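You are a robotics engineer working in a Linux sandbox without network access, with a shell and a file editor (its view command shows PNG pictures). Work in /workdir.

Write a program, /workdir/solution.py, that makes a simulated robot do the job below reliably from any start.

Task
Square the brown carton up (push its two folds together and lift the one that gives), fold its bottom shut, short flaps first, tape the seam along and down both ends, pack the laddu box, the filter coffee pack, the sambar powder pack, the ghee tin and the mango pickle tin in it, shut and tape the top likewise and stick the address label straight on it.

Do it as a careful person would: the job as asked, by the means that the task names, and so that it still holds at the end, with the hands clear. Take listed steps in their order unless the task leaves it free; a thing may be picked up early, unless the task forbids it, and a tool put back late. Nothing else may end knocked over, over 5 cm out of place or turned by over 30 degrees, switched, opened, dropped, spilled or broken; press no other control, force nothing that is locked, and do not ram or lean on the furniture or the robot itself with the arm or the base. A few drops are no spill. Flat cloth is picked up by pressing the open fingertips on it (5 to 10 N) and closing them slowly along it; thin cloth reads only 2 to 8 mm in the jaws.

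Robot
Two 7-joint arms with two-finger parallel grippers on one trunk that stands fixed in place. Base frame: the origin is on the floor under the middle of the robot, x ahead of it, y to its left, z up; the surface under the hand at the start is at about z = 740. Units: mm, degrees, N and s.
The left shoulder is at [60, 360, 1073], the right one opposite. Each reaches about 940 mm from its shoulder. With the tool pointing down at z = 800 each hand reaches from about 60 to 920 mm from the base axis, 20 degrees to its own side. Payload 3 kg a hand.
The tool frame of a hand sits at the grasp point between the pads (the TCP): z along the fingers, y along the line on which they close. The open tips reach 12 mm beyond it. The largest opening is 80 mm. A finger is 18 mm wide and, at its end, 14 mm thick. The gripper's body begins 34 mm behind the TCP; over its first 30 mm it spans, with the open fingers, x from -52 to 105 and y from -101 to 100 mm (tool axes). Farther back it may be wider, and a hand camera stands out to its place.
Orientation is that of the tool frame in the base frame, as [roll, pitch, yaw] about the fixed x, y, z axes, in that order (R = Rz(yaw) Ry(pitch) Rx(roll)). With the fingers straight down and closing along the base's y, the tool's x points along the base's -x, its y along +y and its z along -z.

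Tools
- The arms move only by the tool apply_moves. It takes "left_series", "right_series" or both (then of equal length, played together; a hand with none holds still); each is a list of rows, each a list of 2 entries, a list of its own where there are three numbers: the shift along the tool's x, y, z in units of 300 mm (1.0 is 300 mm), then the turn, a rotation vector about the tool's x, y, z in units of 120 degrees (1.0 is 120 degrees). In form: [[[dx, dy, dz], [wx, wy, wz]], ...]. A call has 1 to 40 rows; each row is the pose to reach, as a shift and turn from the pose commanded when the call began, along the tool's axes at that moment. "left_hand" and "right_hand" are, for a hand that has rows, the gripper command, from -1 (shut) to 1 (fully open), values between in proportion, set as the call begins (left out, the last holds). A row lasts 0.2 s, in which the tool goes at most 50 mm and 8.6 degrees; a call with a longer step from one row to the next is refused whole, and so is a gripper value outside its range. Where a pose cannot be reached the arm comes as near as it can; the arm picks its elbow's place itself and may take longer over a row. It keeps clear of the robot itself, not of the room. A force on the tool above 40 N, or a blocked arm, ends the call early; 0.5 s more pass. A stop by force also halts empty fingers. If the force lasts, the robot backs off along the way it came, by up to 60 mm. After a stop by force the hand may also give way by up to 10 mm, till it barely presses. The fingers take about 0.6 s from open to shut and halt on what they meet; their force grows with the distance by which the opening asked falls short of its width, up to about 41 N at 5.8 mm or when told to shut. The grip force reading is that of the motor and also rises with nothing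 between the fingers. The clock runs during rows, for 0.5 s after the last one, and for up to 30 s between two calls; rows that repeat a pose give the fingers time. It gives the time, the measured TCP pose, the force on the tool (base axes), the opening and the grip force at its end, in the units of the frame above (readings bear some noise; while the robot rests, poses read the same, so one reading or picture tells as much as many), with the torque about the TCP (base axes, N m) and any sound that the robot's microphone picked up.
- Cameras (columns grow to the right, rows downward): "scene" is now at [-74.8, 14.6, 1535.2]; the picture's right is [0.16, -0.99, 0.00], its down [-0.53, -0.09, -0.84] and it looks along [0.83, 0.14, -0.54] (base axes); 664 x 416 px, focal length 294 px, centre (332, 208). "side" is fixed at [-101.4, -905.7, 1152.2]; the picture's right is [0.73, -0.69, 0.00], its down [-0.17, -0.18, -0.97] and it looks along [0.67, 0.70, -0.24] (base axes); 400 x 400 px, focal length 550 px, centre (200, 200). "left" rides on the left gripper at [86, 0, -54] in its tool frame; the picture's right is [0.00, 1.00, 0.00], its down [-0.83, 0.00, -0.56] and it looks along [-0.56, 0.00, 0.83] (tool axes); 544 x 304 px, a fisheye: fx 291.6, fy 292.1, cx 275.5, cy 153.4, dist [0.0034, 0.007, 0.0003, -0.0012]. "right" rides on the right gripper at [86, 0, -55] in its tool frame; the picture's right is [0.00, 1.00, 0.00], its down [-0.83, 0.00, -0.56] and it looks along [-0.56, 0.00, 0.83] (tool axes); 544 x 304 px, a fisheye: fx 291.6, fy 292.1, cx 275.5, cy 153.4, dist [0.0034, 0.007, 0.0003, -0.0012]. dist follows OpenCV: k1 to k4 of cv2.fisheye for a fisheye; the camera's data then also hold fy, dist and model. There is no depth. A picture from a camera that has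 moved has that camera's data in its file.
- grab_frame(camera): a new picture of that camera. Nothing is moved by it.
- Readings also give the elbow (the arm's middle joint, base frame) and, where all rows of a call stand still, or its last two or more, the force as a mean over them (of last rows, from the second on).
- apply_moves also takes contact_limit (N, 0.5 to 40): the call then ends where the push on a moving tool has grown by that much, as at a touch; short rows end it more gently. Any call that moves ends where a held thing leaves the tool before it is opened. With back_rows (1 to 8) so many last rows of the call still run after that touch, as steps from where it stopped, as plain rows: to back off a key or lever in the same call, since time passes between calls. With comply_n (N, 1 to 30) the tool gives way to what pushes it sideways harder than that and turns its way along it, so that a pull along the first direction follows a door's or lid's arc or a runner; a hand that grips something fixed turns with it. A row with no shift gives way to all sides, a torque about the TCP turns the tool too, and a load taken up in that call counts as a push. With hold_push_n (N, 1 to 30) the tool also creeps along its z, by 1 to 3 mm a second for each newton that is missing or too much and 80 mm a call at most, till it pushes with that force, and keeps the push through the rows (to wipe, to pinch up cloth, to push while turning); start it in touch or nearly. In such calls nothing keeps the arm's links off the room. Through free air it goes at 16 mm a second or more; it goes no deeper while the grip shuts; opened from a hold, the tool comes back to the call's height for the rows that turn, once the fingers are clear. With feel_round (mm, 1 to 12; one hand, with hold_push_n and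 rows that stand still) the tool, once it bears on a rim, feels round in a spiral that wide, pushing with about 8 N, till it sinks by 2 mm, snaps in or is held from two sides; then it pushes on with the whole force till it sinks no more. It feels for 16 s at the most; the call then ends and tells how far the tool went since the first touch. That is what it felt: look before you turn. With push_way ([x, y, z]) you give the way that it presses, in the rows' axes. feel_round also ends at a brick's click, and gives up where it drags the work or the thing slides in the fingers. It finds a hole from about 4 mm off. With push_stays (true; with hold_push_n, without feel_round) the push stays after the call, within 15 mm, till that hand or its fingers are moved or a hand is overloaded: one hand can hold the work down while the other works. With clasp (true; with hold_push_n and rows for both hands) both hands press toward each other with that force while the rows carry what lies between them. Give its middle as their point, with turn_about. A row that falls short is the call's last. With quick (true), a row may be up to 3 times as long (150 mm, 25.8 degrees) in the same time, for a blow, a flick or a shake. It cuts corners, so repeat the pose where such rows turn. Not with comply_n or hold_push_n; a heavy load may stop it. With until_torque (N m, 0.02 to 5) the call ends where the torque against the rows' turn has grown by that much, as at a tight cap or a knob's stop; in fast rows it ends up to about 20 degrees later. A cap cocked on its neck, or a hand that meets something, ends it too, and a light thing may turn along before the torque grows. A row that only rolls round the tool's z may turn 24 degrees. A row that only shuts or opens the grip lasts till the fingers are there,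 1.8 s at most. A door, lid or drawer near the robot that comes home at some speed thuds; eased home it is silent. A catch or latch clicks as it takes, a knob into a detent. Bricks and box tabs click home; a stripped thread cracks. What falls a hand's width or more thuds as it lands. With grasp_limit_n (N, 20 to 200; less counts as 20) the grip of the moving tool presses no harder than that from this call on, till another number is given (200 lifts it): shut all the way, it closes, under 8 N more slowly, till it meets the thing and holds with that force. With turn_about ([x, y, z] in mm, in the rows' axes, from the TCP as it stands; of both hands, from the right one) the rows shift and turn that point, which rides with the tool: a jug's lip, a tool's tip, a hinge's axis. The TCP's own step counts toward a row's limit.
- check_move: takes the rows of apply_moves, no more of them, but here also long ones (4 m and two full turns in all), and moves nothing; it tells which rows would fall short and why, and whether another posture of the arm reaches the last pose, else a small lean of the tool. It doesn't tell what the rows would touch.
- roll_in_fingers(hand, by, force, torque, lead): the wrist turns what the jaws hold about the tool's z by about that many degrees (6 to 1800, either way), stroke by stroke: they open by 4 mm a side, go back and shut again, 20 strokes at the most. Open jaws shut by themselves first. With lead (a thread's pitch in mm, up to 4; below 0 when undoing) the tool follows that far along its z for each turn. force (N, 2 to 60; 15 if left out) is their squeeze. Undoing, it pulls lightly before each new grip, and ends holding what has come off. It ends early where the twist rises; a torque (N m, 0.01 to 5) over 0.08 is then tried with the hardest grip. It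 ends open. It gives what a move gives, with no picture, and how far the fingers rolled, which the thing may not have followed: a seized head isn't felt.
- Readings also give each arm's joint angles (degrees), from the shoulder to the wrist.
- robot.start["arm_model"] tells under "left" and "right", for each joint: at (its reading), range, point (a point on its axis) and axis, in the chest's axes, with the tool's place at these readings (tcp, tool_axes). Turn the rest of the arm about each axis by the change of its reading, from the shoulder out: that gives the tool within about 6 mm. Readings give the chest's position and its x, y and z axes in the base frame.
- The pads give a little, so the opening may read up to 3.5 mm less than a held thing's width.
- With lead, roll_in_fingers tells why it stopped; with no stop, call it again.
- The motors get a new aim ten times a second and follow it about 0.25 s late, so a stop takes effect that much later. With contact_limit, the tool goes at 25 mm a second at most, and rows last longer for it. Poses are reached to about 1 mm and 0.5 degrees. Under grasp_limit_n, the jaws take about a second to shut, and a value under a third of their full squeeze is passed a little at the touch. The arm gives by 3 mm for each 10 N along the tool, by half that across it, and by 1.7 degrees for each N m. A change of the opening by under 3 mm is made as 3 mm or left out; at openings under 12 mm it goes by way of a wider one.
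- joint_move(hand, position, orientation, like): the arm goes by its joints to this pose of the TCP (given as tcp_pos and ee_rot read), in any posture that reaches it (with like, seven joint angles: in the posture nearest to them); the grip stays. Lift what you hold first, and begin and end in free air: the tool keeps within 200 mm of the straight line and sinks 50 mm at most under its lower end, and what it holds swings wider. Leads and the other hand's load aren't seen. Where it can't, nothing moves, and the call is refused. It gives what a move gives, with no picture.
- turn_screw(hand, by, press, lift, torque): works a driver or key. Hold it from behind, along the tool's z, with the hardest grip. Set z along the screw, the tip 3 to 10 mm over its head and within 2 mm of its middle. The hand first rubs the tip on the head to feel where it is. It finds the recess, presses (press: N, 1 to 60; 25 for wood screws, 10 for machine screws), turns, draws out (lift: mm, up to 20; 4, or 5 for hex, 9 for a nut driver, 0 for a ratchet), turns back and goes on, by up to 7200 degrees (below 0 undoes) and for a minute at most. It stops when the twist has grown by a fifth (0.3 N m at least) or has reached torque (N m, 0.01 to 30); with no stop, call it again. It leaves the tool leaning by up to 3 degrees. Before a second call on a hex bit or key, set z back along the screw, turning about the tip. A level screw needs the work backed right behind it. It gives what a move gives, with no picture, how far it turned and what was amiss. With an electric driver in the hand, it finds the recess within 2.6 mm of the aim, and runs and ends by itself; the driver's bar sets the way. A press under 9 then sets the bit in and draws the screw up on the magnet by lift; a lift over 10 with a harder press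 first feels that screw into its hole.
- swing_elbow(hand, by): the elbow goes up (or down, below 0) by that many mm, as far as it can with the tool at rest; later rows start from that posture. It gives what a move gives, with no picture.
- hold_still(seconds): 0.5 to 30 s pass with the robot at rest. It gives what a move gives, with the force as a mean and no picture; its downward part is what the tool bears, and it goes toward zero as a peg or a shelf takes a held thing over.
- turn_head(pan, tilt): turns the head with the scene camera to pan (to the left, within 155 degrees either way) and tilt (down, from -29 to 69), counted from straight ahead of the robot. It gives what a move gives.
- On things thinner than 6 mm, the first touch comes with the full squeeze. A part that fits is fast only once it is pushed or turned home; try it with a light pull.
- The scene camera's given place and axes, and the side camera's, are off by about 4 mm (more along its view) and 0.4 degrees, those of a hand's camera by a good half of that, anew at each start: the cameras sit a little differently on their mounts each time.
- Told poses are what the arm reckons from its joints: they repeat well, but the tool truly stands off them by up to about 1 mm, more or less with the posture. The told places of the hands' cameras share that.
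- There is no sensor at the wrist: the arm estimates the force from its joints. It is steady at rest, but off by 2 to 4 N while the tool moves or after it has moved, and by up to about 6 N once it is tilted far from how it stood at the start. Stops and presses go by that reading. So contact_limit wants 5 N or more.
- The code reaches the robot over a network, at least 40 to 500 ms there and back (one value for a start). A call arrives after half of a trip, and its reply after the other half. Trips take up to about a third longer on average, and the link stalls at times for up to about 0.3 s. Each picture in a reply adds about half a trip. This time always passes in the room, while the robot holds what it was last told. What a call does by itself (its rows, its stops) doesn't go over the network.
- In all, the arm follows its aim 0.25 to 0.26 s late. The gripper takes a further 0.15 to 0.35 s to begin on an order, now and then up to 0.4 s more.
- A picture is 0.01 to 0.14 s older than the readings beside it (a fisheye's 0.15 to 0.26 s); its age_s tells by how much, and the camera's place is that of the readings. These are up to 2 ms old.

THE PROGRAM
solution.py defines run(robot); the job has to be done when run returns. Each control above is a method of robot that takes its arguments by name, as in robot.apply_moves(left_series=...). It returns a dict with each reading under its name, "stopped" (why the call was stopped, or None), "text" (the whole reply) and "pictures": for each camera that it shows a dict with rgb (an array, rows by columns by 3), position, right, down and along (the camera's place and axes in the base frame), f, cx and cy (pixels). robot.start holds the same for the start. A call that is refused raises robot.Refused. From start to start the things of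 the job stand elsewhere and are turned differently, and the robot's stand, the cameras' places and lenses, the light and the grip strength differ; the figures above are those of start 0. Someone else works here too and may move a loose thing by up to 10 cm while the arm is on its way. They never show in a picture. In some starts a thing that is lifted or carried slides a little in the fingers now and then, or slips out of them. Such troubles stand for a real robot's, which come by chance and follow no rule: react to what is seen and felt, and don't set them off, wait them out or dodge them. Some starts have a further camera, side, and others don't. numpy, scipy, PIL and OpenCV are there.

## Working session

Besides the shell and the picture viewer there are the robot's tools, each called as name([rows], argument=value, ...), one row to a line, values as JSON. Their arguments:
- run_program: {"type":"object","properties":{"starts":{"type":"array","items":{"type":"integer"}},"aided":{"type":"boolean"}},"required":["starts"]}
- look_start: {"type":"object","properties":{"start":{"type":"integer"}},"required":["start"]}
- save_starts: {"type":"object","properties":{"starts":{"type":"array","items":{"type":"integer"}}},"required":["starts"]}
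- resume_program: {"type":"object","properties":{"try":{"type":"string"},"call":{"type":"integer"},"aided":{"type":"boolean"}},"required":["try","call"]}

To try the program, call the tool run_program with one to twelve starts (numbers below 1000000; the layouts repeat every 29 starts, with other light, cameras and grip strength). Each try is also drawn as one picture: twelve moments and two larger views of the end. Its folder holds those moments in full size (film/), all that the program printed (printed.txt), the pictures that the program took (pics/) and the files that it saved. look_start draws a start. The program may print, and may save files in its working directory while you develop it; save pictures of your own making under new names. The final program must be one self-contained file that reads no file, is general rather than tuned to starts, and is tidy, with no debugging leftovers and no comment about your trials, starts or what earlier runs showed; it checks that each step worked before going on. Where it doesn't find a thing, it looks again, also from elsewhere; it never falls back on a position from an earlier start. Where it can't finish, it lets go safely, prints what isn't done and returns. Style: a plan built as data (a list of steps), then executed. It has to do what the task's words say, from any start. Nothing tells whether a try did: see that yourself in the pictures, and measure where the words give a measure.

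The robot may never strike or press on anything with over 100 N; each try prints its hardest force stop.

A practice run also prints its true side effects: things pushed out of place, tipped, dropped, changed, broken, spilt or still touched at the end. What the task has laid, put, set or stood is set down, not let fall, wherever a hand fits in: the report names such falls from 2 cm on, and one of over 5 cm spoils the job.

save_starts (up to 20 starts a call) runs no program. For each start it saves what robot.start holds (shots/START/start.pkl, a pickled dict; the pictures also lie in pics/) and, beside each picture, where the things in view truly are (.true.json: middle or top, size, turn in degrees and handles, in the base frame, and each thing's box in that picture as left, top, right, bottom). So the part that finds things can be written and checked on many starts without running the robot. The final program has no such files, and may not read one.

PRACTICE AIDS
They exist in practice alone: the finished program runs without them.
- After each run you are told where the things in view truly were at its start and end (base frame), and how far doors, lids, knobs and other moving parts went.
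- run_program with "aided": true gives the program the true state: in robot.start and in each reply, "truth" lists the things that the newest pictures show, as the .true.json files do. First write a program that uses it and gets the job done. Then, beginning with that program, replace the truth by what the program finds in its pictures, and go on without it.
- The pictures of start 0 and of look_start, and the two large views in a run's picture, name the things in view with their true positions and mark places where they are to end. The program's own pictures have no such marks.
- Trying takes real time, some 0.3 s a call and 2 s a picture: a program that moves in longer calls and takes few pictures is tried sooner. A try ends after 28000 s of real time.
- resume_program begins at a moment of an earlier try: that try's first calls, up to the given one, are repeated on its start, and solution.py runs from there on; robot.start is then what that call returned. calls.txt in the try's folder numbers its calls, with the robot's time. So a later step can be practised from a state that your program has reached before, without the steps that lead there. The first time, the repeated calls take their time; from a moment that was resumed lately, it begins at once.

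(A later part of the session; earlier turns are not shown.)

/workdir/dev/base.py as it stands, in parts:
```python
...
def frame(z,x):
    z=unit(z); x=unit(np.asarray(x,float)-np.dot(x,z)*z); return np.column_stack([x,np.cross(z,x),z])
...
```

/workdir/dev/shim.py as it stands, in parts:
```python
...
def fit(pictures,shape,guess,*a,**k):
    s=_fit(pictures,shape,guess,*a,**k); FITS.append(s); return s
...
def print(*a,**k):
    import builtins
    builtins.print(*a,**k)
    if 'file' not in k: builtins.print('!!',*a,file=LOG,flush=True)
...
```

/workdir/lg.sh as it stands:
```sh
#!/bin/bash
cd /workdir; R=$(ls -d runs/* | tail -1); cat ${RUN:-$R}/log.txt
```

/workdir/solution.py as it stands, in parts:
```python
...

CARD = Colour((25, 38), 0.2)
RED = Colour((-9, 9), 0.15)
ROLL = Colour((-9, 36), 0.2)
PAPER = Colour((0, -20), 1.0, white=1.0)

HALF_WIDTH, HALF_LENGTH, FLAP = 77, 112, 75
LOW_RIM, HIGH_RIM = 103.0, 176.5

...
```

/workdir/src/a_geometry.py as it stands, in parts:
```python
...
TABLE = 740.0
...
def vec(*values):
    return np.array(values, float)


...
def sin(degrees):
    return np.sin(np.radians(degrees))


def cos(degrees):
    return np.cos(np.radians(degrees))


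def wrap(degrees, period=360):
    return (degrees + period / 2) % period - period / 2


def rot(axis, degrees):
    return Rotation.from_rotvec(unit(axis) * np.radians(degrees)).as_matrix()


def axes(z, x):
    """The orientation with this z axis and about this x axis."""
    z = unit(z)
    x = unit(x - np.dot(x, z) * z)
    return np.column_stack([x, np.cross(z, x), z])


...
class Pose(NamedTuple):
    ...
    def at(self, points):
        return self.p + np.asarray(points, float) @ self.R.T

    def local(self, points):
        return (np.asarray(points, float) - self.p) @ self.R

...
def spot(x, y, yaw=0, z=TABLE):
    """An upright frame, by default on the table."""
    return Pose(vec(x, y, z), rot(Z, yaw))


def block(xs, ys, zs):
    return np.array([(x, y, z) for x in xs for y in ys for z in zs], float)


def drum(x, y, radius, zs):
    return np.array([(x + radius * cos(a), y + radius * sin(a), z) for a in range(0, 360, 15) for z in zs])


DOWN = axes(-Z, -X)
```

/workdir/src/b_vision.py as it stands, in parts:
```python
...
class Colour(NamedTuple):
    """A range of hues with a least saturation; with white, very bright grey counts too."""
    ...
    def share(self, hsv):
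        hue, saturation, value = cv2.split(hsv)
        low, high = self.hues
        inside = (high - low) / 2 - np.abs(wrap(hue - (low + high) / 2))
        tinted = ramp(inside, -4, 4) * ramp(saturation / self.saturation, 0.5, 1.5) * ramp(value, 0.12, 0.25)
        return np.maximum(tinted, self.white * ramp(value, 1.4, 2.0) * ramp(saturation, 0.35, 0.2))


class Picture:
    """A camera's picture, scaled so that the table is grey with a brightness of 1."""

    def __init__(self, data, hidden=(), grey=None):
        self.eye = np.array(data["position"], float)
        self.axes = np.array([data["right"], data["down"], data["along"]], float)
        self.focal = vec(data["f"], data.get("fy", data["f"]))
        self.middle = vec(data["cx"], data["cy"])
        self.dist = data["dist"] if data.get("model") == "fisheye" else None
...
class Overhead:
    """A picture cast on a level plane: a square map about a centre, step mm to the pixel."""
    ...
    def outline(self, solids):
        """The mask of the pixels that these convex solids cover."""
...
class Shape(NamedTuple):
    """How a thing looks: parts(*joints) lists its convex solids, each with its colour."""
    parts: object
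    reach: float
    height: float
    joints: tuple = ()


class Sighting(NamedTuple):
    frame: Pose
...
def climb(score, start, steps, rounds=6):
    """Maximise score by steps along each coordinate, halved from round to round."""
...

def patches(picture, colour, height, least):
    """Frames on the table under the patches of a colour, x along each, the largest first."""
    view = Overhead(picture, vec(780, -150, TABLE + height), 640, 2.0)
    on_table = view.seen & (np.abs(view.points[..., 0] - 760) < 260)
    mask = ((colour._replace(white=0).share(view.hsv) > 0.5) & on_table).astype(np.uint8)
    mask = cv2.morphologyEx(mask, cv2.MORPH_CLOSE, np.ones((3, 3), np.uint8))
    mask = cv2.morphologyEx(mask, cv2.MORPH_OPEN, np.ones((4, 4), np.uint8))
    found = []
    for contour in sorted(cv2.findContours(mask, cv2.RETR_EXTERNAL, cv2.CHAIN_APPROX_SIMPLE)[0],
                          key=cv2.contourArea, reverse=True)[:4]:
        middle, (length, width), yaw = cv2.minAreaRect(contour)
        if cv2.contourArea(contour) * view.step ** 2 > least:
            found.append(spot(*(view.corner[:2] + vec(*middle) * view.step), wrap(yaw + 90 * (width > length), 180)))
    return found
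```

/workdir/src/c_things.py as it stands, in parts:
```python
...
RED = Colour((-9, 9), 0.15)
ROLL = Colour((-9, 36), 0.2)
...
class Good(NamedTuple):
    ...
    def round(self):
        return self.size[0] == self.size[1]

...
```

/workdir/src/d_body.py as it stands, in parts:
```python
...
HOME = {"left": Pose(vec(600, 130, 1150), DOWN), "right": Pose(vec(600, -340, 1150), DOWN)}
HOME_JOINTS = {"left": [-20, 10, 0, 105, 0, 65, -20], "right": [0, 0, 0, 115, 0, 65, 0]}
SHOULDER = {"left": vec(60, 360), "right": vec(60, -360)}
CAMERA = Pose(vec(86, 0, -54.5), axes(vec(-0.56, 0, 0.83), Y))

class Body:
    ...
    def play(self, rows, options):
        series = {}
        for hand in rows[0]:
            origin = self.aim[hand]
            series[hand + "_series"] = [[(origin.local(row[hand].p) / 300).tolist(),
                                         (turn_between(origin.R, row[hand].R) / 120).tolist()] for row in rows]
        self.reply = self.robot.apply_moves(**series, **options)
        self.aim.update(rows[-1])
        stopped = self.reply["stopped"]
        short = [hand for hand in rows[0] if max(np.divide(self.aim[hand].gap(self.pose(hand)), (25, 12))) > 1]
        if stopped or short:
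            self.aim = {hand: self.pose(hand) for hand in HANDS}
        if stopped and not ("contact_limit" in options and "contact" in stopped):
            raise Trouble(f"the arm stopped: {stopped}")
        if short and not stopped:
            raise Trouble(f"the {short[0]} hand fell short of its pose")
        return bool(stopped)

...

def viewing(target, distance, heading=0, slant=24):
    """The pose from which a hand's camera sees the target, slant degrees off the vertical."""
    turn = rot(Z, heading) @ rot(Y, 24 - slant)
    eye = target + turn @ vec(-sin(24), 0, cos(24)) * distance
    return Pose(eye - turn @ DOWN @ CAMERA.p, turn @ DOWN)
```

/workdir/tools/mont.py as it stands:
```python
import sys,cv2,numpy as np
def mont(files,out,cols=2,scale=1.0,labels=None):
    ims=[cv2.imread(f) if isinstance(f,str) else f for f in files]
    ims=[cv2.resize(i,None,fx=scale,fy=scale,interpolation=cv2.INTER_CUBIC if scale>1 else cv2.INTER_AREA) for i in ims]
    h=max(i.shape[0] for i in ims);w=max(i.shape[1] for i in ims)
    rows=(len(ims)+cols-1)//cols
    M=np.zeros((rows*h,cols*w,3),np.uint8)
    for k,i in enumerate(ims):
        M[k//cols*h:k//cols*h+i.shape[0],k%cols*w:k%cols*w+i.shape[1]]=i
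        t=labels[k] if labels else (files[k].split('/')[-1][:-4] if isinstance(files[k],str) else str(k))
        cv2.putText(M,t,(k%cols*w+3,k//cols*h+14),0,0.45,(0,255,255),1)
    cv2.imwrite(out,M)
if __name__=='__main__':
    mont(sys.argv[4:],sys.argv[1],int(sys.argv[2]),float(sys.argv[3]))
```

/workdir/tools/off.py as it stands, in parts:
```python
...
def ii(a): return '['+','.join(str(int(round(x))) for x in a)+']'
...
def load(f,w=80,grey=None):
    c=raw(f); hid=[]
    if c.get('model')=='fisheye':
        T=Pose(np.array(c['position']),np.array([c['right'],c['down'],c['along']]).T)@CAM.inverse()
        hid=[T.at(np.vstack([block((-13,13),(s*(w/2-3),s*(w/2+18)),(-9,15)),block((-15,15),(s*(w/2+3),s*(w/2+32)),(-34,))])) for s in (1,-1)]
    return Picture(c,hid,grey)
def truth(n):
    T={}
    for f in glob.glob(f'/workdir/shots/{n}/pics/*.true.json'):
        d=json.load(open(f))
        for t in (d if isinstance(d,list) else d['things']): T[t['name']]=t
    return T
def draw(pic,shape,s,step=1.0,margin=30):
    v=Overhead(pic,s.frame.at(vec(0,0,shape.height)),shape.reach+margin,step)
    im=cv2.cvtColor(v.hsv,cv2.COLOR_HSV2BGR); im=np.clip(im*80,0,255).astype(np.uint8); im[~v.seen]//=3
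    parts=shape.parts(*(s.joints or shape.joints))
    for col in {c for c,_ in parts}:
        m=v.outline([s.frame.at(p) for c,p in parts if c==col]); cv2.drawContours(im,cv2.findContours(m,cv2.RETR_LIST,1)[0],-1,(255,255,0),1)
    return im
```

run_program(starts=[19], aided=true)

```text
start 19: the program crashed; ended at 29 s after 21 calls; force stops 0; side effects: none; picture: runs/047_start19/film.png
truly, at the start (base frame, mm): brown carton middle [715.0, -65.0, 742.0], turned -90.0 degrees; laddu box middle [630.0, 240.0, 757.0], turned 2.0 degrees; brown carton inside top [670.0, -65.0, 818.0], turned -90.0 degrees; filter coffee pack middle [630.0, 130.0, 758.0], turned 2.0 degrees; sambar powder pack middle [775.0, 240.0, 755.0], turned 2.0 degrees; ghee tin middle [755.0, 135.0, 760.0], turned -90.0 degrees; mango pickle tin middle [850.0, 135.0, 760.0], turned -90.0 degrees; address label middle [920.0, -310.0, 815.0], turned -90.0 degrees; brown carton back bottom flap middle [626.0, -215.0, 751.0], turned to 0.0 degrees (shut 90.0, open 0.0); brown carton right bottom flap middle [630.0, -250.0, 744.0], turned to -0.0 degrees (shut 90.0, open 0.0); brown carton back wall middle [715.0, -215.0, 751.0], turned to 178.0 degrees (shut 90.0, open 0.0); brown carton right wall middle [715.0, -251.0, 744.0], turned to 2.0 degrees (shut 90.0, open 0.0); brown carton back top flap middle [804.0, -215.0, 751.0], turned to 0.0 degrees (shut 90.0, open 0.0); brown carton front bottom flap middle [626.0, -65.0, 742.0], turned to 0.0 degrees (shut 90.0, open 0.0); brown carton left bottom flap middle [630.0, -30.0, 748.0], turned to 0.0 degrees (shut 90.0, open 0.0); red tape gun middle [744.0, -496.0, 769.0], turned 10.0 degrees
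truly, at the end (base frame, mm): laddu box middle [630.0, 240.0, 757.0], turned 2.0 degrees; brown carton inside top [670.0, -65.0, 818.0], turned -90.0 degrees; filter coffee pack middle [630.0, 130.0, 758.0], turned 2.0 degrees; sambar powder pack middle [775.0, 240.0, 755.0], turned 2.0 degrees; ghee tin middle [755.0, 135.0, 760.0], turned -90.0 degrees; mango pickle tin middle [850.0, 135.0, 760.0], turned -90.0 degrees; address label middle [920.0, -310.0, 815.0], turned -90.0 degrees; label feeder middle [946.0, -310.0, 777.0], turned -90.0 degrees; brown carton right top flap middle [800.0, -250.0, 744.0], turned to -0.0 degrees (shut 90.0, open 0.0); brown carton back top flap middle [804.0, -215.0, 751.0], turned to 0.0 degrees (shut 90.0, open 0.0); red tape gun middle [744.0, -496.0, 769.0], turned 10.0 degrees; brown carton right wall middle [715.0, -251.0, 744.0], turned to 2.0 degrees (shut 90.0, open 0.0); brown carton back wall middle [715.0, -215.0, 751.0], turned to 178.0 degrees (shut 90.0, open 0.0); brown carton right bottom flap middle [630.0, -250.0, 744.0], turned to -0.0 degrees (shut 90.0, open 0.0); brown carton back bottom flap middle [626.0, -215.0, 751.0], turned to 0.0 degrees (shut 90.0, open 0.0); brown carton front top flap middle [804.0, -65.0, 742.0], turned to 0.0 degrees (shut 90.0, open 0.0)
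truly, parts that move: brown carton back bottom flap turns from 90 (shut) to 0 (open) degrees: 0 at the start, 0 to 0 on the way, 0 at the end; brown carton right bottom flap turns from 90 (shut) to 0 (open) degrees: -0 at the start, -0 to -0 on the way, -0 at the end; brown carton back wall turns from 90 (shut) to 0 (open) degrees: 178 at the start, 178 to 178 on the way, 178 at the end; brown carton right wall turns from 90 (shut) to 0 (open) degrees: 2 at the start, 2 to 2 on the way, 2 at the end; brown carton back top flap turns from 90 (shut) to 0 (open) degrees: 0 at the start, 0 to 0 on the way, 0 at the end; brown carton front bottom flap turns from 90 (shut) to 0 (open) degrees: 0 at the start, 0 to 0 on the way, 0 at the end; brown carton left bottom flap turns from 90 (shut) to 0 (open) degrees: 0 at the start, 0 to 0 on the way, 0 at the end; brown carton left wall turns from 90 (shut) to 0 (open) degrees: 2 at the start, 2 to 2 on the way, 2 at the end
Traceback (most recent call last):
  File "solution.py", line 509, in run
    b.move(right=viewing(g,d,h,s)); b.picture('right')
    ~~~~~~^^^^^^^^^^^^^^^^^^^^^^^^
  File "solution.py", line 363, in move
    if self.play(rows[first:first + 40], options):
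       ~~~~~~~~~^^^^^^^^^^^^^^^^^^^^^^^^^^^^^^^^^
  File "solution.py", line 452, in play
    try: return _play(s,rows,options)
                ~~~~~^^^^^^^^^^^^^^^^
  File "solution.py", line 382, in play
    raise Trouble(f"the {short[0]} hand fell short of its pose")
<run_path>.Trouble: the right hand fell short of its pose
```

```bash
cd /workdir; ./lg.sh | cut -c1-260
```

```text
#1 Jl [24,4,-1,101,0,74,23] 
#2 Jr [2,-4,0,111,0,72,2] 
#3 L[600,130,1150] w80.0 | C[715,-65,742]0  
#7 R[692,-504,1018] | C[715,-65,742]0  
#9 R[765,-505,953] | C[715,-65,742]0  
#11 R[727,-490,952] | C[715,-65,742]0  
#13 R[728,-520,952] | C[715,-65,742]0  
#15 R[740,-589,934] | C[715,-65,742]0  
#17 R[726,-422,934] | C[715,-65,742]0  
#19 R[700,-511,891] | C[715,-65,742]0  
#21 R[880,-350,933] e[-45,-40,-11]/5 q[1,70,-1,28,1,78,-1] | C[715,-65,742]0   right hand out of reach, approached as far as the arm can: row 7 (row 7: the arm is stretched; short by 23.0 mm and 2.0 degrees)
```

```bash
cd /workdir; grep -h -o "| .*\(contact\|push\|force\|touch\|blocked\|left the\).*" runs/0[34]*/log.txt | sed 's/.*  //; s/[a-z]*=-\?[0-9]* //g' | cut -c1-150 | sort | uniq -c | sort -rn | head -8
cat >> tools/off.py <<'E'
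def run_dir(n=None): return sorted(glob.glob(f'/workdir/runs/{n:03d}_*' if n is not None else '/workdir/runs/*'))[-1]
def rpic(R,n):
    f=glob.glob(f'{R}/p{n:03d}_*.json')[0][:-5]; c=json.load(open(f+'.json'))
    return load(f,c['w'],np.array(c['grey'],np.float32) if c['grey'] else None)
def rtruth(R,n): return {t['name']:t for t in json.load(open(f'{R}/truth_{n:03d}.json'))}
E
cat > /tmp/t5.py <<'E'
exec(open('/workdir/tools/off.py').read())
R=run_dir(47); P=[rpic(R,n) for n in (8,10,12,14,16,18,20)]
F=spot(655,-530,10)@spot(58,0,0,0)
def parts(v): return [(RED, block((v[0], v[1]), (v[2]-v[3], v[2]+v[3]), (29-v[4], 29+v[4]))),(ROLL, drum(v[5], v[6], v[7], (29-v[8], 29+v[8]))),(ROLL, drum(v[9], v[10], v[11], (29-v[8],29+v[8])))]
maps=[Overhead(p,F.at(vec(0,0,40)),220,.7) for p in P]
ev=[(m,c,((2*c.share(m.hsv)-1)*m.seen).astype(np.float32)) for m in maps for c in (RED,ROLL)]
def score(v): return sum(float(e[m.outline([F.at(s) for o,s in parts(v) if o==c])>0].sum()) for m,c,e in ev)
v=climb(score,[-118,16,0,11,15,73,25,55,25,177,-33,12],[2]*12,3); print(v)
S=Shape(lambda:parts(v),190,40); ims=[]
for p in P:
    s=fit([p],S,F,step=.7); print(F.local(s.frame.p),s.frame.yaw-10,s.match,s.seen); ims.append(draw(p,S,Sighting(F,(),0,0),.8)[130:400,100:])
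mont(ims[:6],'/workdir/v/a.png',3,1)
E
time python3 /tmp/t5.py
```

```text
      1 | C[774, -158, 792] y-104 t90 stopped in row 6 (left hand): the force on the tool passed its limit at 44 
      1 | C[771, -157, 792] y-105 t90 stopped in row 25 (right hand): the force on the tool passed its limit at 4
      1 | C[771, -156, 792] y-105 t90 stopped in row 9 (left hand): the force on the tool passed its limit at 44 
      1 | C[770, -155, 792] y-103 t90 stopped in row 11 (left hand): the force on the tool passed its limit at 42
      1 | C[769, -156, 792] y-103 t90 stopped in row 4 (right hand): the force on the tool passed its limit at 53
      1 | C[763, -142, 792] y-102 t90 stopped in row 6 (right hand): the arm was blocked (forearm on something ou
      1 | C[748, -148, 792] y-104 t90 stopped in row 6 (right hand): the arm was blocked (forearm on something ou
      1 | C[747, -134, 792] y-104 t90 stopped in row 11 (right hand): the force on the tool passed its limit at 4
[-117.5   12.     0.    12.    12.    71.5   26.    56.    22.   139.   -14.5   22. ]
[-1.1 -0.3  0. ] 0.22105263157894406 0.7937455 1.0
[-1.1 -0.3  0. ] 0.4421052631578952 0.7927258 1.0
[-1.   1.2  0. ] 0.05526315789473557 0.8312688 1.0
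[ 0.2 -1.6  0. ] 0.05526315789473735 0.74698484 1.0
[ 1.7 -0.3  0. ] -0.1105263157894747 0.64423525 1.0
[-0.6  1.5  0. ] 0.7736842105263122 0.6803448 1.0
[ 0.8 -0.5  0. ] -0.884210526315794 0.7758271 1.0
real	0m3.991s
user	0m3.937s
sys	0m0.323s
```

View /workdir/v/a.png

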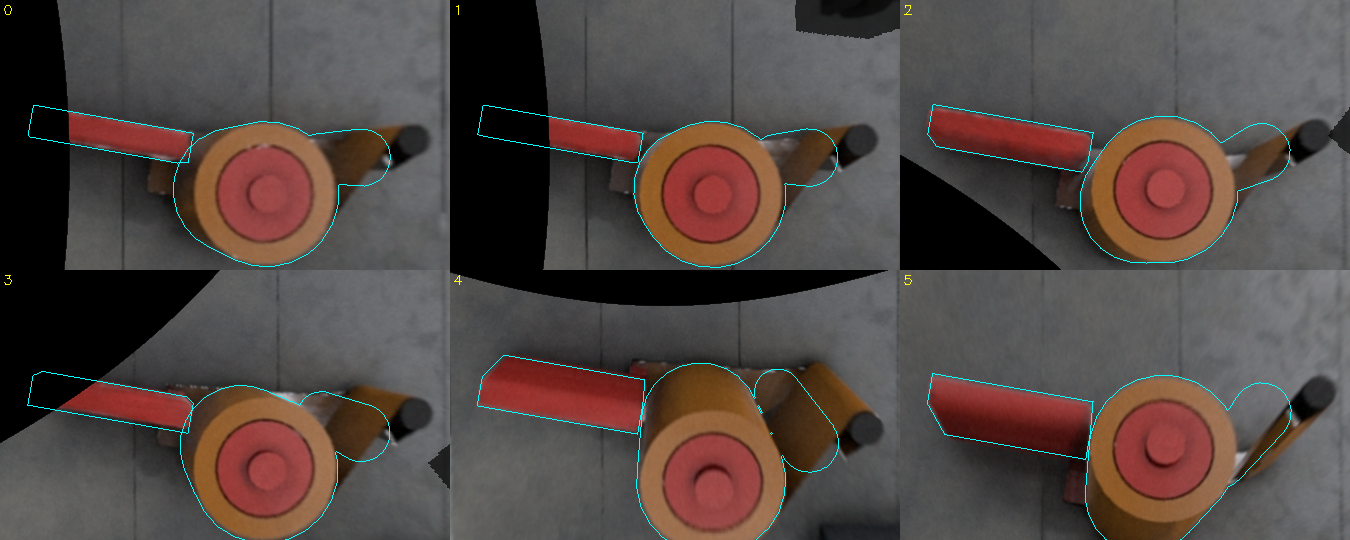

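```bash
cd /workdir; grep -h -o "stopped in.*" runs/*/log.txt runs/*/printed.txt | sed 's/[0-9]\+/N/g; s/left\|right/H/' | cut -c1-150 | sort | uniq -c | sort -rn | head -8
cat > /tmp/t5.py <<'E'
exec(open('/workdir/tools/off.py').read())
R=run_dir(47); P=[rpic(R,n) for n in (8,10,12,14,16,18,20)]
F=spot(655,-530,10)@spot(58,0,0,0)
def parts(v): return [(RED, block((v[0], v[1]), (-v[2], v[2]), (29-v[3], 29+v[3]))),(ROLL, drum(v[4], v[5], v[6], (29-v[7], 29+v[7]))),(RED, drum(v[4], v[5], v[8], (v[9],)))]
maps=[Overhead(p,F.at(vec(0,0,40)),220,.7) for p in P]
ev=[(m,c,((2*c.share(m.hsv)-1)*m.seen).astype(np.float32)) for m in maps for c in (RED,ROLL)]
def score(v): return sum(float(e[m.outline([F.at(s) for o,s in parts(v) if o==c])>0].sum()) for m,c,e in ev)
v=climb(score,[-118,12,11,15,73,25,55,24,38,55],[2]*10,3); print(v)
S=Shape(lambda:parts(v),190,40); ims=[]
for p in P+[rpic(R,5)]:
    s=fit([p],S,F,step=.7); print(F.local(s.frame.p),round(s.frame.yaw-10,1),s.match,s.seen)
E
time python3 /tmp/t5.py
```

```text
     18 stopped in row N (H hand): the force on the tool passed its limit at N
     14 stopped in row N (H hand): the force on the tool passed its limit at N N (the readings are from after the stop); the commanded pose is now the measure
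      6 stopped in row N (H hand): the force on the tool changed by as much as 
      4 stopped in row N (H hand): the force on the tool passed its limit at N 
      2 stopped in row N (H hand): the arm was blocked (forearm on something ou
[-117.5   12.    12.    12.    71.    26.    55.5   23.5   36.    51.5]
[-1.  -0.5  0. ] 0.2 0.8366301 1.0
[-0.8 -0.6  0. ] 0.5 0.8567941 1.0
[-1.   1.2  0. ] -0.1 0.88538384 1.0
[ 0.4 -1.7  0. ] 0.1 0.8189384 1.0
[ 2.1 -0.4  0. ] 0.1 0.7451341 1.0
[-0.1  1.4  0. ] 0.2 0.83974797 1.0
[ 1.3 -0.4  0. ] -0.7 0.80726194 1.0
[-2.8  1.   0. ] -0.0 0.8072011 1.0
real	0m2.892s
user	0m2.768s
sys	0m0.319s
```

```bash
cd /workdir; python3 - <<'E'
import re
s=open('src/d_body.py').read()
s=s.replace('''        if stopped and not ("contact_limit" in options and "contact" in stopped):''','''        if stopped and "contact_limit" not in options:''')
s=s.replace('{"left": [-20, 10, 0, 105, 0, 65, -20], "right": [0, 0, 0, 115, 0, 65, 0]}','{"left": [20, 4, 3, 101, 0, 74, 23], "right": [2, -4, 0, 111, 0, 72, 2]}')
s=s[:s.index('def viewing')]+'''def viewing(target, distance, heading=0, slant=24, bank=0):
    """The pose from which a hand's camera sees the target, slant degrees off the vertical."""
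    turn = rot(Z, heading) @ rot(X, bank) @ rot(Y, 24 - slant)
    eye = target + turn @ vec(-sin(24), 0, cos(24)) * distance
    return Pose(eye - turn @ DOWN @ CAMERA_PLACE, turn @ DOWN)
'''
s=s.replace('CAMERA = Pose(vec(86, 0, -54.5), axes(vec(-0.56, 0, 0.83), Y))','CAMERA_PLACE = vec(86, 0, -54.5)')
open('src/d_body.py','w').write(s)
s=open('src/b_vision.py').read()
s=s.replace('''    height: float
    joints: tuple = ()
''','''    height: float
    least_match: float
    joints: tuple = ()
    symmetry: float = 180
''')
s=s[:s.index('def patches')]+'''def patches(picture, shape):
    """Frames on the table under the patches of the shape's first colour, the largest first."""
    colour = shape.parts(*shape.joints)[0][0]
    view = Overhead(picture, vec(780, -150, TABLE + shape.height), 680, 2.0)
    on_table = view.seen & (np.abs(view.points[..., 0] - 770) < 260)
    share = (colour if colour == PAPER else colour._replace(white=0)).share(view.hsv)
    mask = cv2.morphologyEx(((share > 0.5) & on_table).astype(np.uint8), cv2.MORPH_CLOSE, np.ones((3, 3)))
    mask = cv2.morphologyEx(mask, cv2.MORPH_OPEN, np.ones((4, 4)))
    contours = cv2.findContours(mask, cv2.RETR_EXTERNAL, cv2.CHAIN_APPROX_SIMPLE)[0]
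    found = []
    for contour in sorted(contours, key=cv2.contourArea, reverse=True):
        middle, (length, width), yaw = cv2.minAreaRect(contour)
        if 0.04 < cv2.contourArea(contour) * (view.step / shape.reach) ** 2 < 5:
            found.append(spot(*(view.corner[:2] + vec(*middle) * view.step), wrap(yaw + 90 * (width > length), 180)))
    return found[:4]


def recognise(pictures, shape, guess=None):
    """The sighting of the shape near the guess, or else anywhere on the table; None if there is none."""
    fine = float(np.clip(shape.reach / 200, 0.5, 1))

    def best_of(seeds):
        rough = [fit(pictures, shape, seed, 110, 3 * fine) for seed in seeds]
        if rough:
            best = max(rough, key=lambda found: found.match * min(1, found.seen / 0.8))
            found = fit(pictures, shape._replace(joints=best.joints), best.frame, 30, fine)
            if found.match > shape.least_match and found.seen > 0.5:
                return found._replace(frame=spot(*found.frame.p[:2], wrap(found.frame.yaw, shape.symmetry),
                                                 found.frame.p[2]))
        return None

    return (best_of([guess] if guess is not None else [])
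            or best_of([seed for picture in pictures for seed in patches(picture, shape)]))
'''
s=s.replace('''class Picture:''','''CARD = Colour((25, 38), 0.2)
RED = Colour((-9, 9), 0.15)
ROLL = Colour((-9, 36), 0.2)
PAPER = Colour((0, -20), 1.0, white=1.0)


class Picture:''')
open('src/b_vision.py','w').write(s)
E
cat > src/c_things.py <<'E'

# -------------------------------------------------------------------- things
# A carton's frame has x across it, away from the robot, and y along its seam.

HALF_WIDTH, HALF_LENGTH, FLAP = 77, 112, 75
UPRIGHT_RIM, UPTURNED_RIM = 103.0, 176.5
FEEDER_HEIGHT = 75


class Good(NamedTuple):
    """A thing to pack, its place in the carton, and how the hand leans and slants to get it there."""
    name: str
    size: tuple
    colour: Colour
    place: tuple
    lean: float
    slant: float
    lift: float

    @property
    def round(self):
        return self.size[0] == self.size[1]

    @property
    def shape(self):
        length, width, height = self.size
        solid = (drum(0, 0, width / 2, (0, height)) if self.round
                 else block((-length / 2, length / 2), (-width / 2, width / 2), (0, height)))
        return Shape(lambda: [(self.colour, solid)], length / 2 + 20, height, 0.55)


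GOODS = (
    Good("laddu box", (110, 55, 35), Colour((-32, -7), 0.15, 0.8), (6, -43, 0), 20, 20, 10),
    Good("filter coffee pack", (90, 50, 36), Colour((115, 170), 0.09, 0.8), (6, 38, 0), 20, -16, 14),
    Good("sambar powder pack", (85, 50, 30), Colour((7, 26), 0.2, 0.8), (6, 38, 36), 17, -12, 2),
    Good("ghee tin", (54, 54, 40), Colour((35, 58), 0.2, 1.0), (-24, -43, 35), 5, 8, 2),
    Good("mango pickle tin", (54, 54, 40), Colour((-8, 9), 0.15, 1.0), (34, -43, 35), 25, 10, 4),
)


def flat_parts():
    return [(CARD, block((-125.5, 125.5), (-185, 185), (0, 9)))]


def tube_parts(skew):
    """The squared carton on its side, its top skew mm to the left of its bottom."""
    return [(CARD, np.vstack([block((-125.5, 125.5), (-113, 113), (0,)),
                              block((-125.5, 125.5), (skew - 113, skew + 113), (156,))]))]


def carton_parts(rim, near=None, far=None, right=None, left=None):
    """The standing carton, shut or with its upper flaps leaning outward by these angles."""
    parts = [(CARD, block((-79, 79), (-114, 114), (0, rim + 2 * (near is None))))]
    if near is not None:
        for side, long, short in ((-1, near, right), (1, far, left)):
            parts.append((CARD, vec(side * HALF_WIDTH, 0, rim)
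                          + block((-2, 2), (-110, 110), (0, FLAP)) @ rot(Y, side * long).T))
            parts.append((CARD, vec(0, side * HALF_LENGTH, rim - 4)
                          + block((-73, 73), (-2, 2), (0, FLAP)) @ rot(X, -side * short).T))
    return parts


def gun_parts():
    """The tape gun on its side: handle, roll and hub, about the place where it is gripped."""
    return [(RED, block((-117.5, 12), (-12, 12), (17, 41))),
            (ROLL, drum(71, 26, 55.5, (5.5, 52.5))),
            (RED, drum(71, 26, 36, (52,)))]


def label_shape(height):
    return Shape(lambda: [(PAPER, block((-57, 57), (-38, 38), (height,)))], 70, height, 0.4)


FLAT = Shape(flat_parts, 230, 9, 0.75)
TUBE = Shape(tube_parts, 200, 156, 0.7, joints=(0,))
UPTURNED_OPEN = Shape(lambda: carton_parts(UPTURNED_RIM, 0, 0, 0, 0), 220, UPTURNED_RIM + FLAP, 0.6)
UPTURNED_SHUT = Shape(lambda: carton_parts(UPTURNED_RIM), 200, UPTURNED_RIM, 0.6)
UPRIGHT_OPEN = Shape(lambda: carton_parts(UPRIGHT_RIM, 0, 0, 0, 0), 200, UPRIGHT_RIM + FLAP, 0.6)
UPRIGHT_SPREAD = Shape(lambda *flaps: carton_parts(UPRIGHT_RIM, *flaps), 220, UPRIGHT_RIM + 40, 0.55, (50,) * 4)
UPRIGHT_SHUT = Shape(lambda: carton_parts(UPRIGHT_RIM), 180, UPRIGHT_RIM, 0.6)
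TAPE_GUN = Shape(gun_parts, 150, 40, 0.6, symmetry=360)
LABEL = label_shape(FEEDER_HEIGHT)
E
cat > /tmp/t6.py <<'E'
exec(open('/workdir/tools/off.py').read())
for n in range(29):
    T=truth(n); P=[load(f'/workdir/shots/{n}/pics/000_{c}') for c in ('left','right')]; s=f'{n:2d}'; t0=time.time()
    for name,shape in [('brown carton',FLAT),('address label',LABEL),('gun',TAPE_GUN)]+[(g.name,g.shape) for g in GOODS]:
        f=recognise(P,shape)
        if f is None: s+=f' |{name[:3]} NONE'; continue
        if name=='gun': s+=f' |{ii(f.frame.p[:2])}{f.frame.yaw:.0f} {f.match:.2f}'; continue
        t=T[name]; F=spot(*t['centre'][:2],t['yaw']+90*(name[0] in 'ba'))
        if name[0]=='b': F=F@spot(0,-75,0,0)
        s+=f" |{ii((f.frame.p-F.p)[:2])}"+('' if 'tin' in name else f"{wrap(f.frame.yaw-F.yaw,180):.0f}")+f" {f.match:.2f}"
    print(s.replace(' 0.',' .'),f'{time.time()-t0:.0f}s')
E
python3 /tmp/t6.py
```

```text
 0 |[0,-4]1 .83 |[-2,-2]1 .67 |[746,-541]11 .81 |[2,-4]0 .65 |[0,-3]-1 .73 |[2,-2]1 .75 |[3,-2] .80 |[5,-4] .59 2s
 1 |[-1,-2]0 .79 |[-1,-1]0 .69 |[769,-528]-12 .67 |[-2,-2]-0 .65 |[-3,-3]0 .76 |[-3,-1]-2 .77 |[-2,-1] .77 |[0,-1] .66 2s
 2 |bro NONE |[-9,0]-0 .69 |[741,-511]-10 .61 |[-3,-6]-1 .63 |[-4,-6]1 .79 |[-6,-6]-1 .67 |[-4,-4] .68 |man NONE 2s
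 3 |[-3,-4]2 .80 |[-4,-1]0 .78 |[712,-495]3 .74 |[-3,-4]1 .82 |[-5,0]-0 .84 |[-6,-2]0 .82 |[-4,1] .84 |[-4,0] .69 2s
 4 |bro NONE |[-1,-3]0 .59 |[813,-614]18 .69 |[0,-2]-0 .73 |[-1,-4]0 .75 |[0,-3]0 .78 |[-1,-3] .74 |[-2,-2] .62 2s
 5 |bro NONE |[5,0]0 .76 |[740,-482]-7 .79 |[3,1]1 .66 |[2,1]-0 .81 |[4,1]-1 .73 |[3,1] .79 |man NONE 2s
 6 |bro NONE |[4,-4]-1 .69 |[702,-567]8 .75 |[3,-1]1 .76 |[1,1]1 .76 |[3,2]0 .83 |[3,2] .72 |man NONE 2s
 7 |[3,-6]1 .81 |[0,-4]-0 .64 |[798,-444]4 .68 |[3,1]2 .70 |[1,-8]-1 .70 |[2,-3]-1 .56 |[4,-4] .75 |[4,-4] .59 2s
 8 |[-1,-1]1 .83 |[-3,-1]-1 .75 |[739,-535]11 .79 |[-1,-1]2 .70 |[-2,0]-0 .80 |[0,0]-1 .76 |[-1,0] .79 |[-1,-1] .61 2s
 9 |[3,-5]1 .81 |[1,-4]-0 .65 |gun NONE |[2,-4]1 .71 |[1,-4]0 .76 |[1,-4]-1 .76 |[4,-3] .82 |[4,-2] .67 2s
10 |[2,0]1 .84 |[2,2]1 .62 |[764,-548]23 .83 |[1,0]1 .70 |[0,0]-0 .75 |[0,2]1 .81 |[1,0] .71 |[4,5] .60 2s
11 |[1,-3]2 .79 |[0,-1]-1 .70 |[732,-532]0 .78 |[-1,0]1 .72 |[-2,-2]2 .81 |[-1,1]5 .67 |[-2,0] .82 |man NONE 2s
12 |bro NONE |[2,1]2 .78 |gun NONE |[3,0]1 .67 |[2,-1]1 .78 |[3,-1]-1 .74 |[2,0] .87 |[1,0] .78 2s
13 |[5,-1]1 .82 |[3,0]1 .79 |[718,-752]10 .66 |[4,-1]0 .76 |[2,-1]0 .82 |[2,-1]1 .83 |[3,-1] .87 |[3,-2] .75 2s
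14 |bro NONE |[-487,96]-88 .45 |gun NONE |[2,-1]1 .72 |[0,-2]1 .77 |[3,-2]1 .63 |[5,-4] .66 |[-93,-560] .59 2s
15 |bro NONE |[0,-5]0 .66 |[713,-522]10 .77 |[1,-3]2 .60 |[-1,-3]1 .78 |[1,-3]0 .81 |[1,-2] .81 |[3,-4] .66 2s
16 |bro NONE |[6,-6]-6 .58 |gun NONE |[0,1]1 .61 |[-3,0]-2 .67 |[1,0]-0 .69 |[0,-1] .66 |man NONE 2s
17 |bro NONE |add NONE |[713,-526]10 .75 |[0,-1]0 .66 |[-2,0]1 .76 |[-1,-1]-0 .75 |[1,1] .78 |[2,1] .65 2s
18 |[0,-6]1 .79 |[-4,-5]0 .71 |[711,-523]10 .81 |lad NONE |[1,-8]-2 .72 |[0,-7]-5 .61 |[2,-5] .74 |[3,-5] .66 2s
19 |bro NONE |[-5,-2]0 .65 |[709,-519]10 .83 |[3,-2]1 .79 |[-1,-1]0 .79 |[0,-2]2 .80 |[1,0] .82 |[1,0] .65 2s
20 |bro NONE |[7,-9]-1 .59 |[717,-523]10 .74 |[1,-3]-0 .70 |[1,-4]-0 .82 |[1,-4]1 .83 |[2,-3] .77 |[5,-6] .75 2s
21 |bro NONE |[2,-4]-0 .57 |[715,-522]11 .76 |[-2,-1]1 .63 |[-4,-2]-0 .68 |[-3,-1]2 .68 |[-2,2] .69 |man NONE 2s
22 |[0,-3]1 .80 |[-4,-1]-0 .67 |[712,-519]11 .82 |[0,-5]-1 .74 |[-2,-3]0 .85 |[-2,-4]-0 .81 |[-1,-3] .84 |[-2,-3] .67 2s
23 |bro NONE |[-9,-4]0 .65 |[710,-520]12 .67 |lad NONE |[-4,-7]-2 .69 |[-4,-7]2 .62 |[0,-4] .70 |[4,-4] .59 2s
24 |[-2,-3]-0 .78 |[-12,3]-1 .55 |[708,-510]11 .80 |[-3,-4]1 .71 |[-4,-4]1 .78 |[-5,-4]1 .73 |[-3,-1] .75 |[5,-4] .59 2s
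25 |bro NONE |[6,-3]3 .42 |[712,-516]11 .70 |[4,-4]1 .74 |[2,-5]-1 .81 |[3,-5]-0 .76 |[3,-5] .76 |[5,-7] .57 2s
26 |bro NONE |[6,-9]-7 .41 |[713,-518]11 .81 |[4,-6]-0 .67 |[2,-5]0 .80 |[2,-6]1 .76 |[3,-4] .80 |[4,-4] .63 2s
27 |bro NONE |add NONE |[712,-521]12 .69 |[-1,-2]1 .71 |[-3,-2]1 .82 |[-1,-1]1 .72 |[-1,0] .77 |[7,-2] .57 2s
28 |bro NONE |[2,-5]-0 .67 |[712,-525]10 .77 |[2,-3]0 .56 |[0,-5]1 .75 |[1,-4]1 .74 |[2,-2] .81 |[4,-2] .70 2s
```

```bash
cd /workdir; cat > /tmp/t7.py <<'E'
exec(open('/workdir/tools/off.py').read())
ims=[]
def ev(pic,shape,s,step,margin=30):
    v=Overhead(pic,s.frame.at(vec(0,0,shape.height)),shape.reach+margin,step); c=shape.parts(*shape.joints)[0][0]
    return np.hstack([draw(pic,shape,s,step,margin),cv2.cvtColor((c.share(v.hsv)*255).astype(np.uint8),cv2.COLOR_GRAY2BGR)])
for n,name,shape,cam in ((19,'brown carton',FLAT,1),(2,'brown carton',FLAT,1),(5,'mango pickle tin',GOODS[4].shape,0),(16,'mango pickle tin',GOODS[4].shape,0),(18,'laddu box',GOODS[0].shape,0),(17,'address label',LABEL,1)):
    T=truth(n); P=[load(f'/workdir/shots/{n}/pics/000_{c}') for c in ('left','right')]
    t=T[name]; F=spot(*t['centre'][:2],t['yaw']+90*(name[0] in 'ba'))
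    if name[0]=='b': F=F@spot(0,-75,0,0)
    f=fit(P,shape,F); print(n,name,f.frame.p-F.p,f.match,f.seen,[round(fit([p],shape,F).match,2) for p in P])
    ims.append(ev(P[cam],shape,f,(shape.reach+30)/130))
mont(ims,'/workdir/v/a.png',2,1)
E
python3 /tmp/t7.py
```

```text
19 brown carton [ 0. -3.  0.] 0.74298775 1.0 [np.float32(0.72), np.float32(0.84)]
2 brown carton [-2.  -6.5  0. ] 0.752873 1.0 [np.float32(0.6), np.float32(0.94)]
5 mango pickle tin [ 7.5 -5.   0. ] 0.5877156 0.1880859375 [np.float32(0.66), np.float32(0.27)]
16 mango pickle tin [ 7.2 -5.   0. ] 0.6018871 0.48917748917748916 [np.float32(0.7), 0.0]
18 laddu box [ 1.5 -2.5  0. ] 0.53808594 0.8632301308649857 [np.float32(0.69), np.float32(0.78)]
17 address label [ 0.8 -4.8  0. ] 0.57627827 1.0 [np.float32(0.37), np.float32(0.76)]
```

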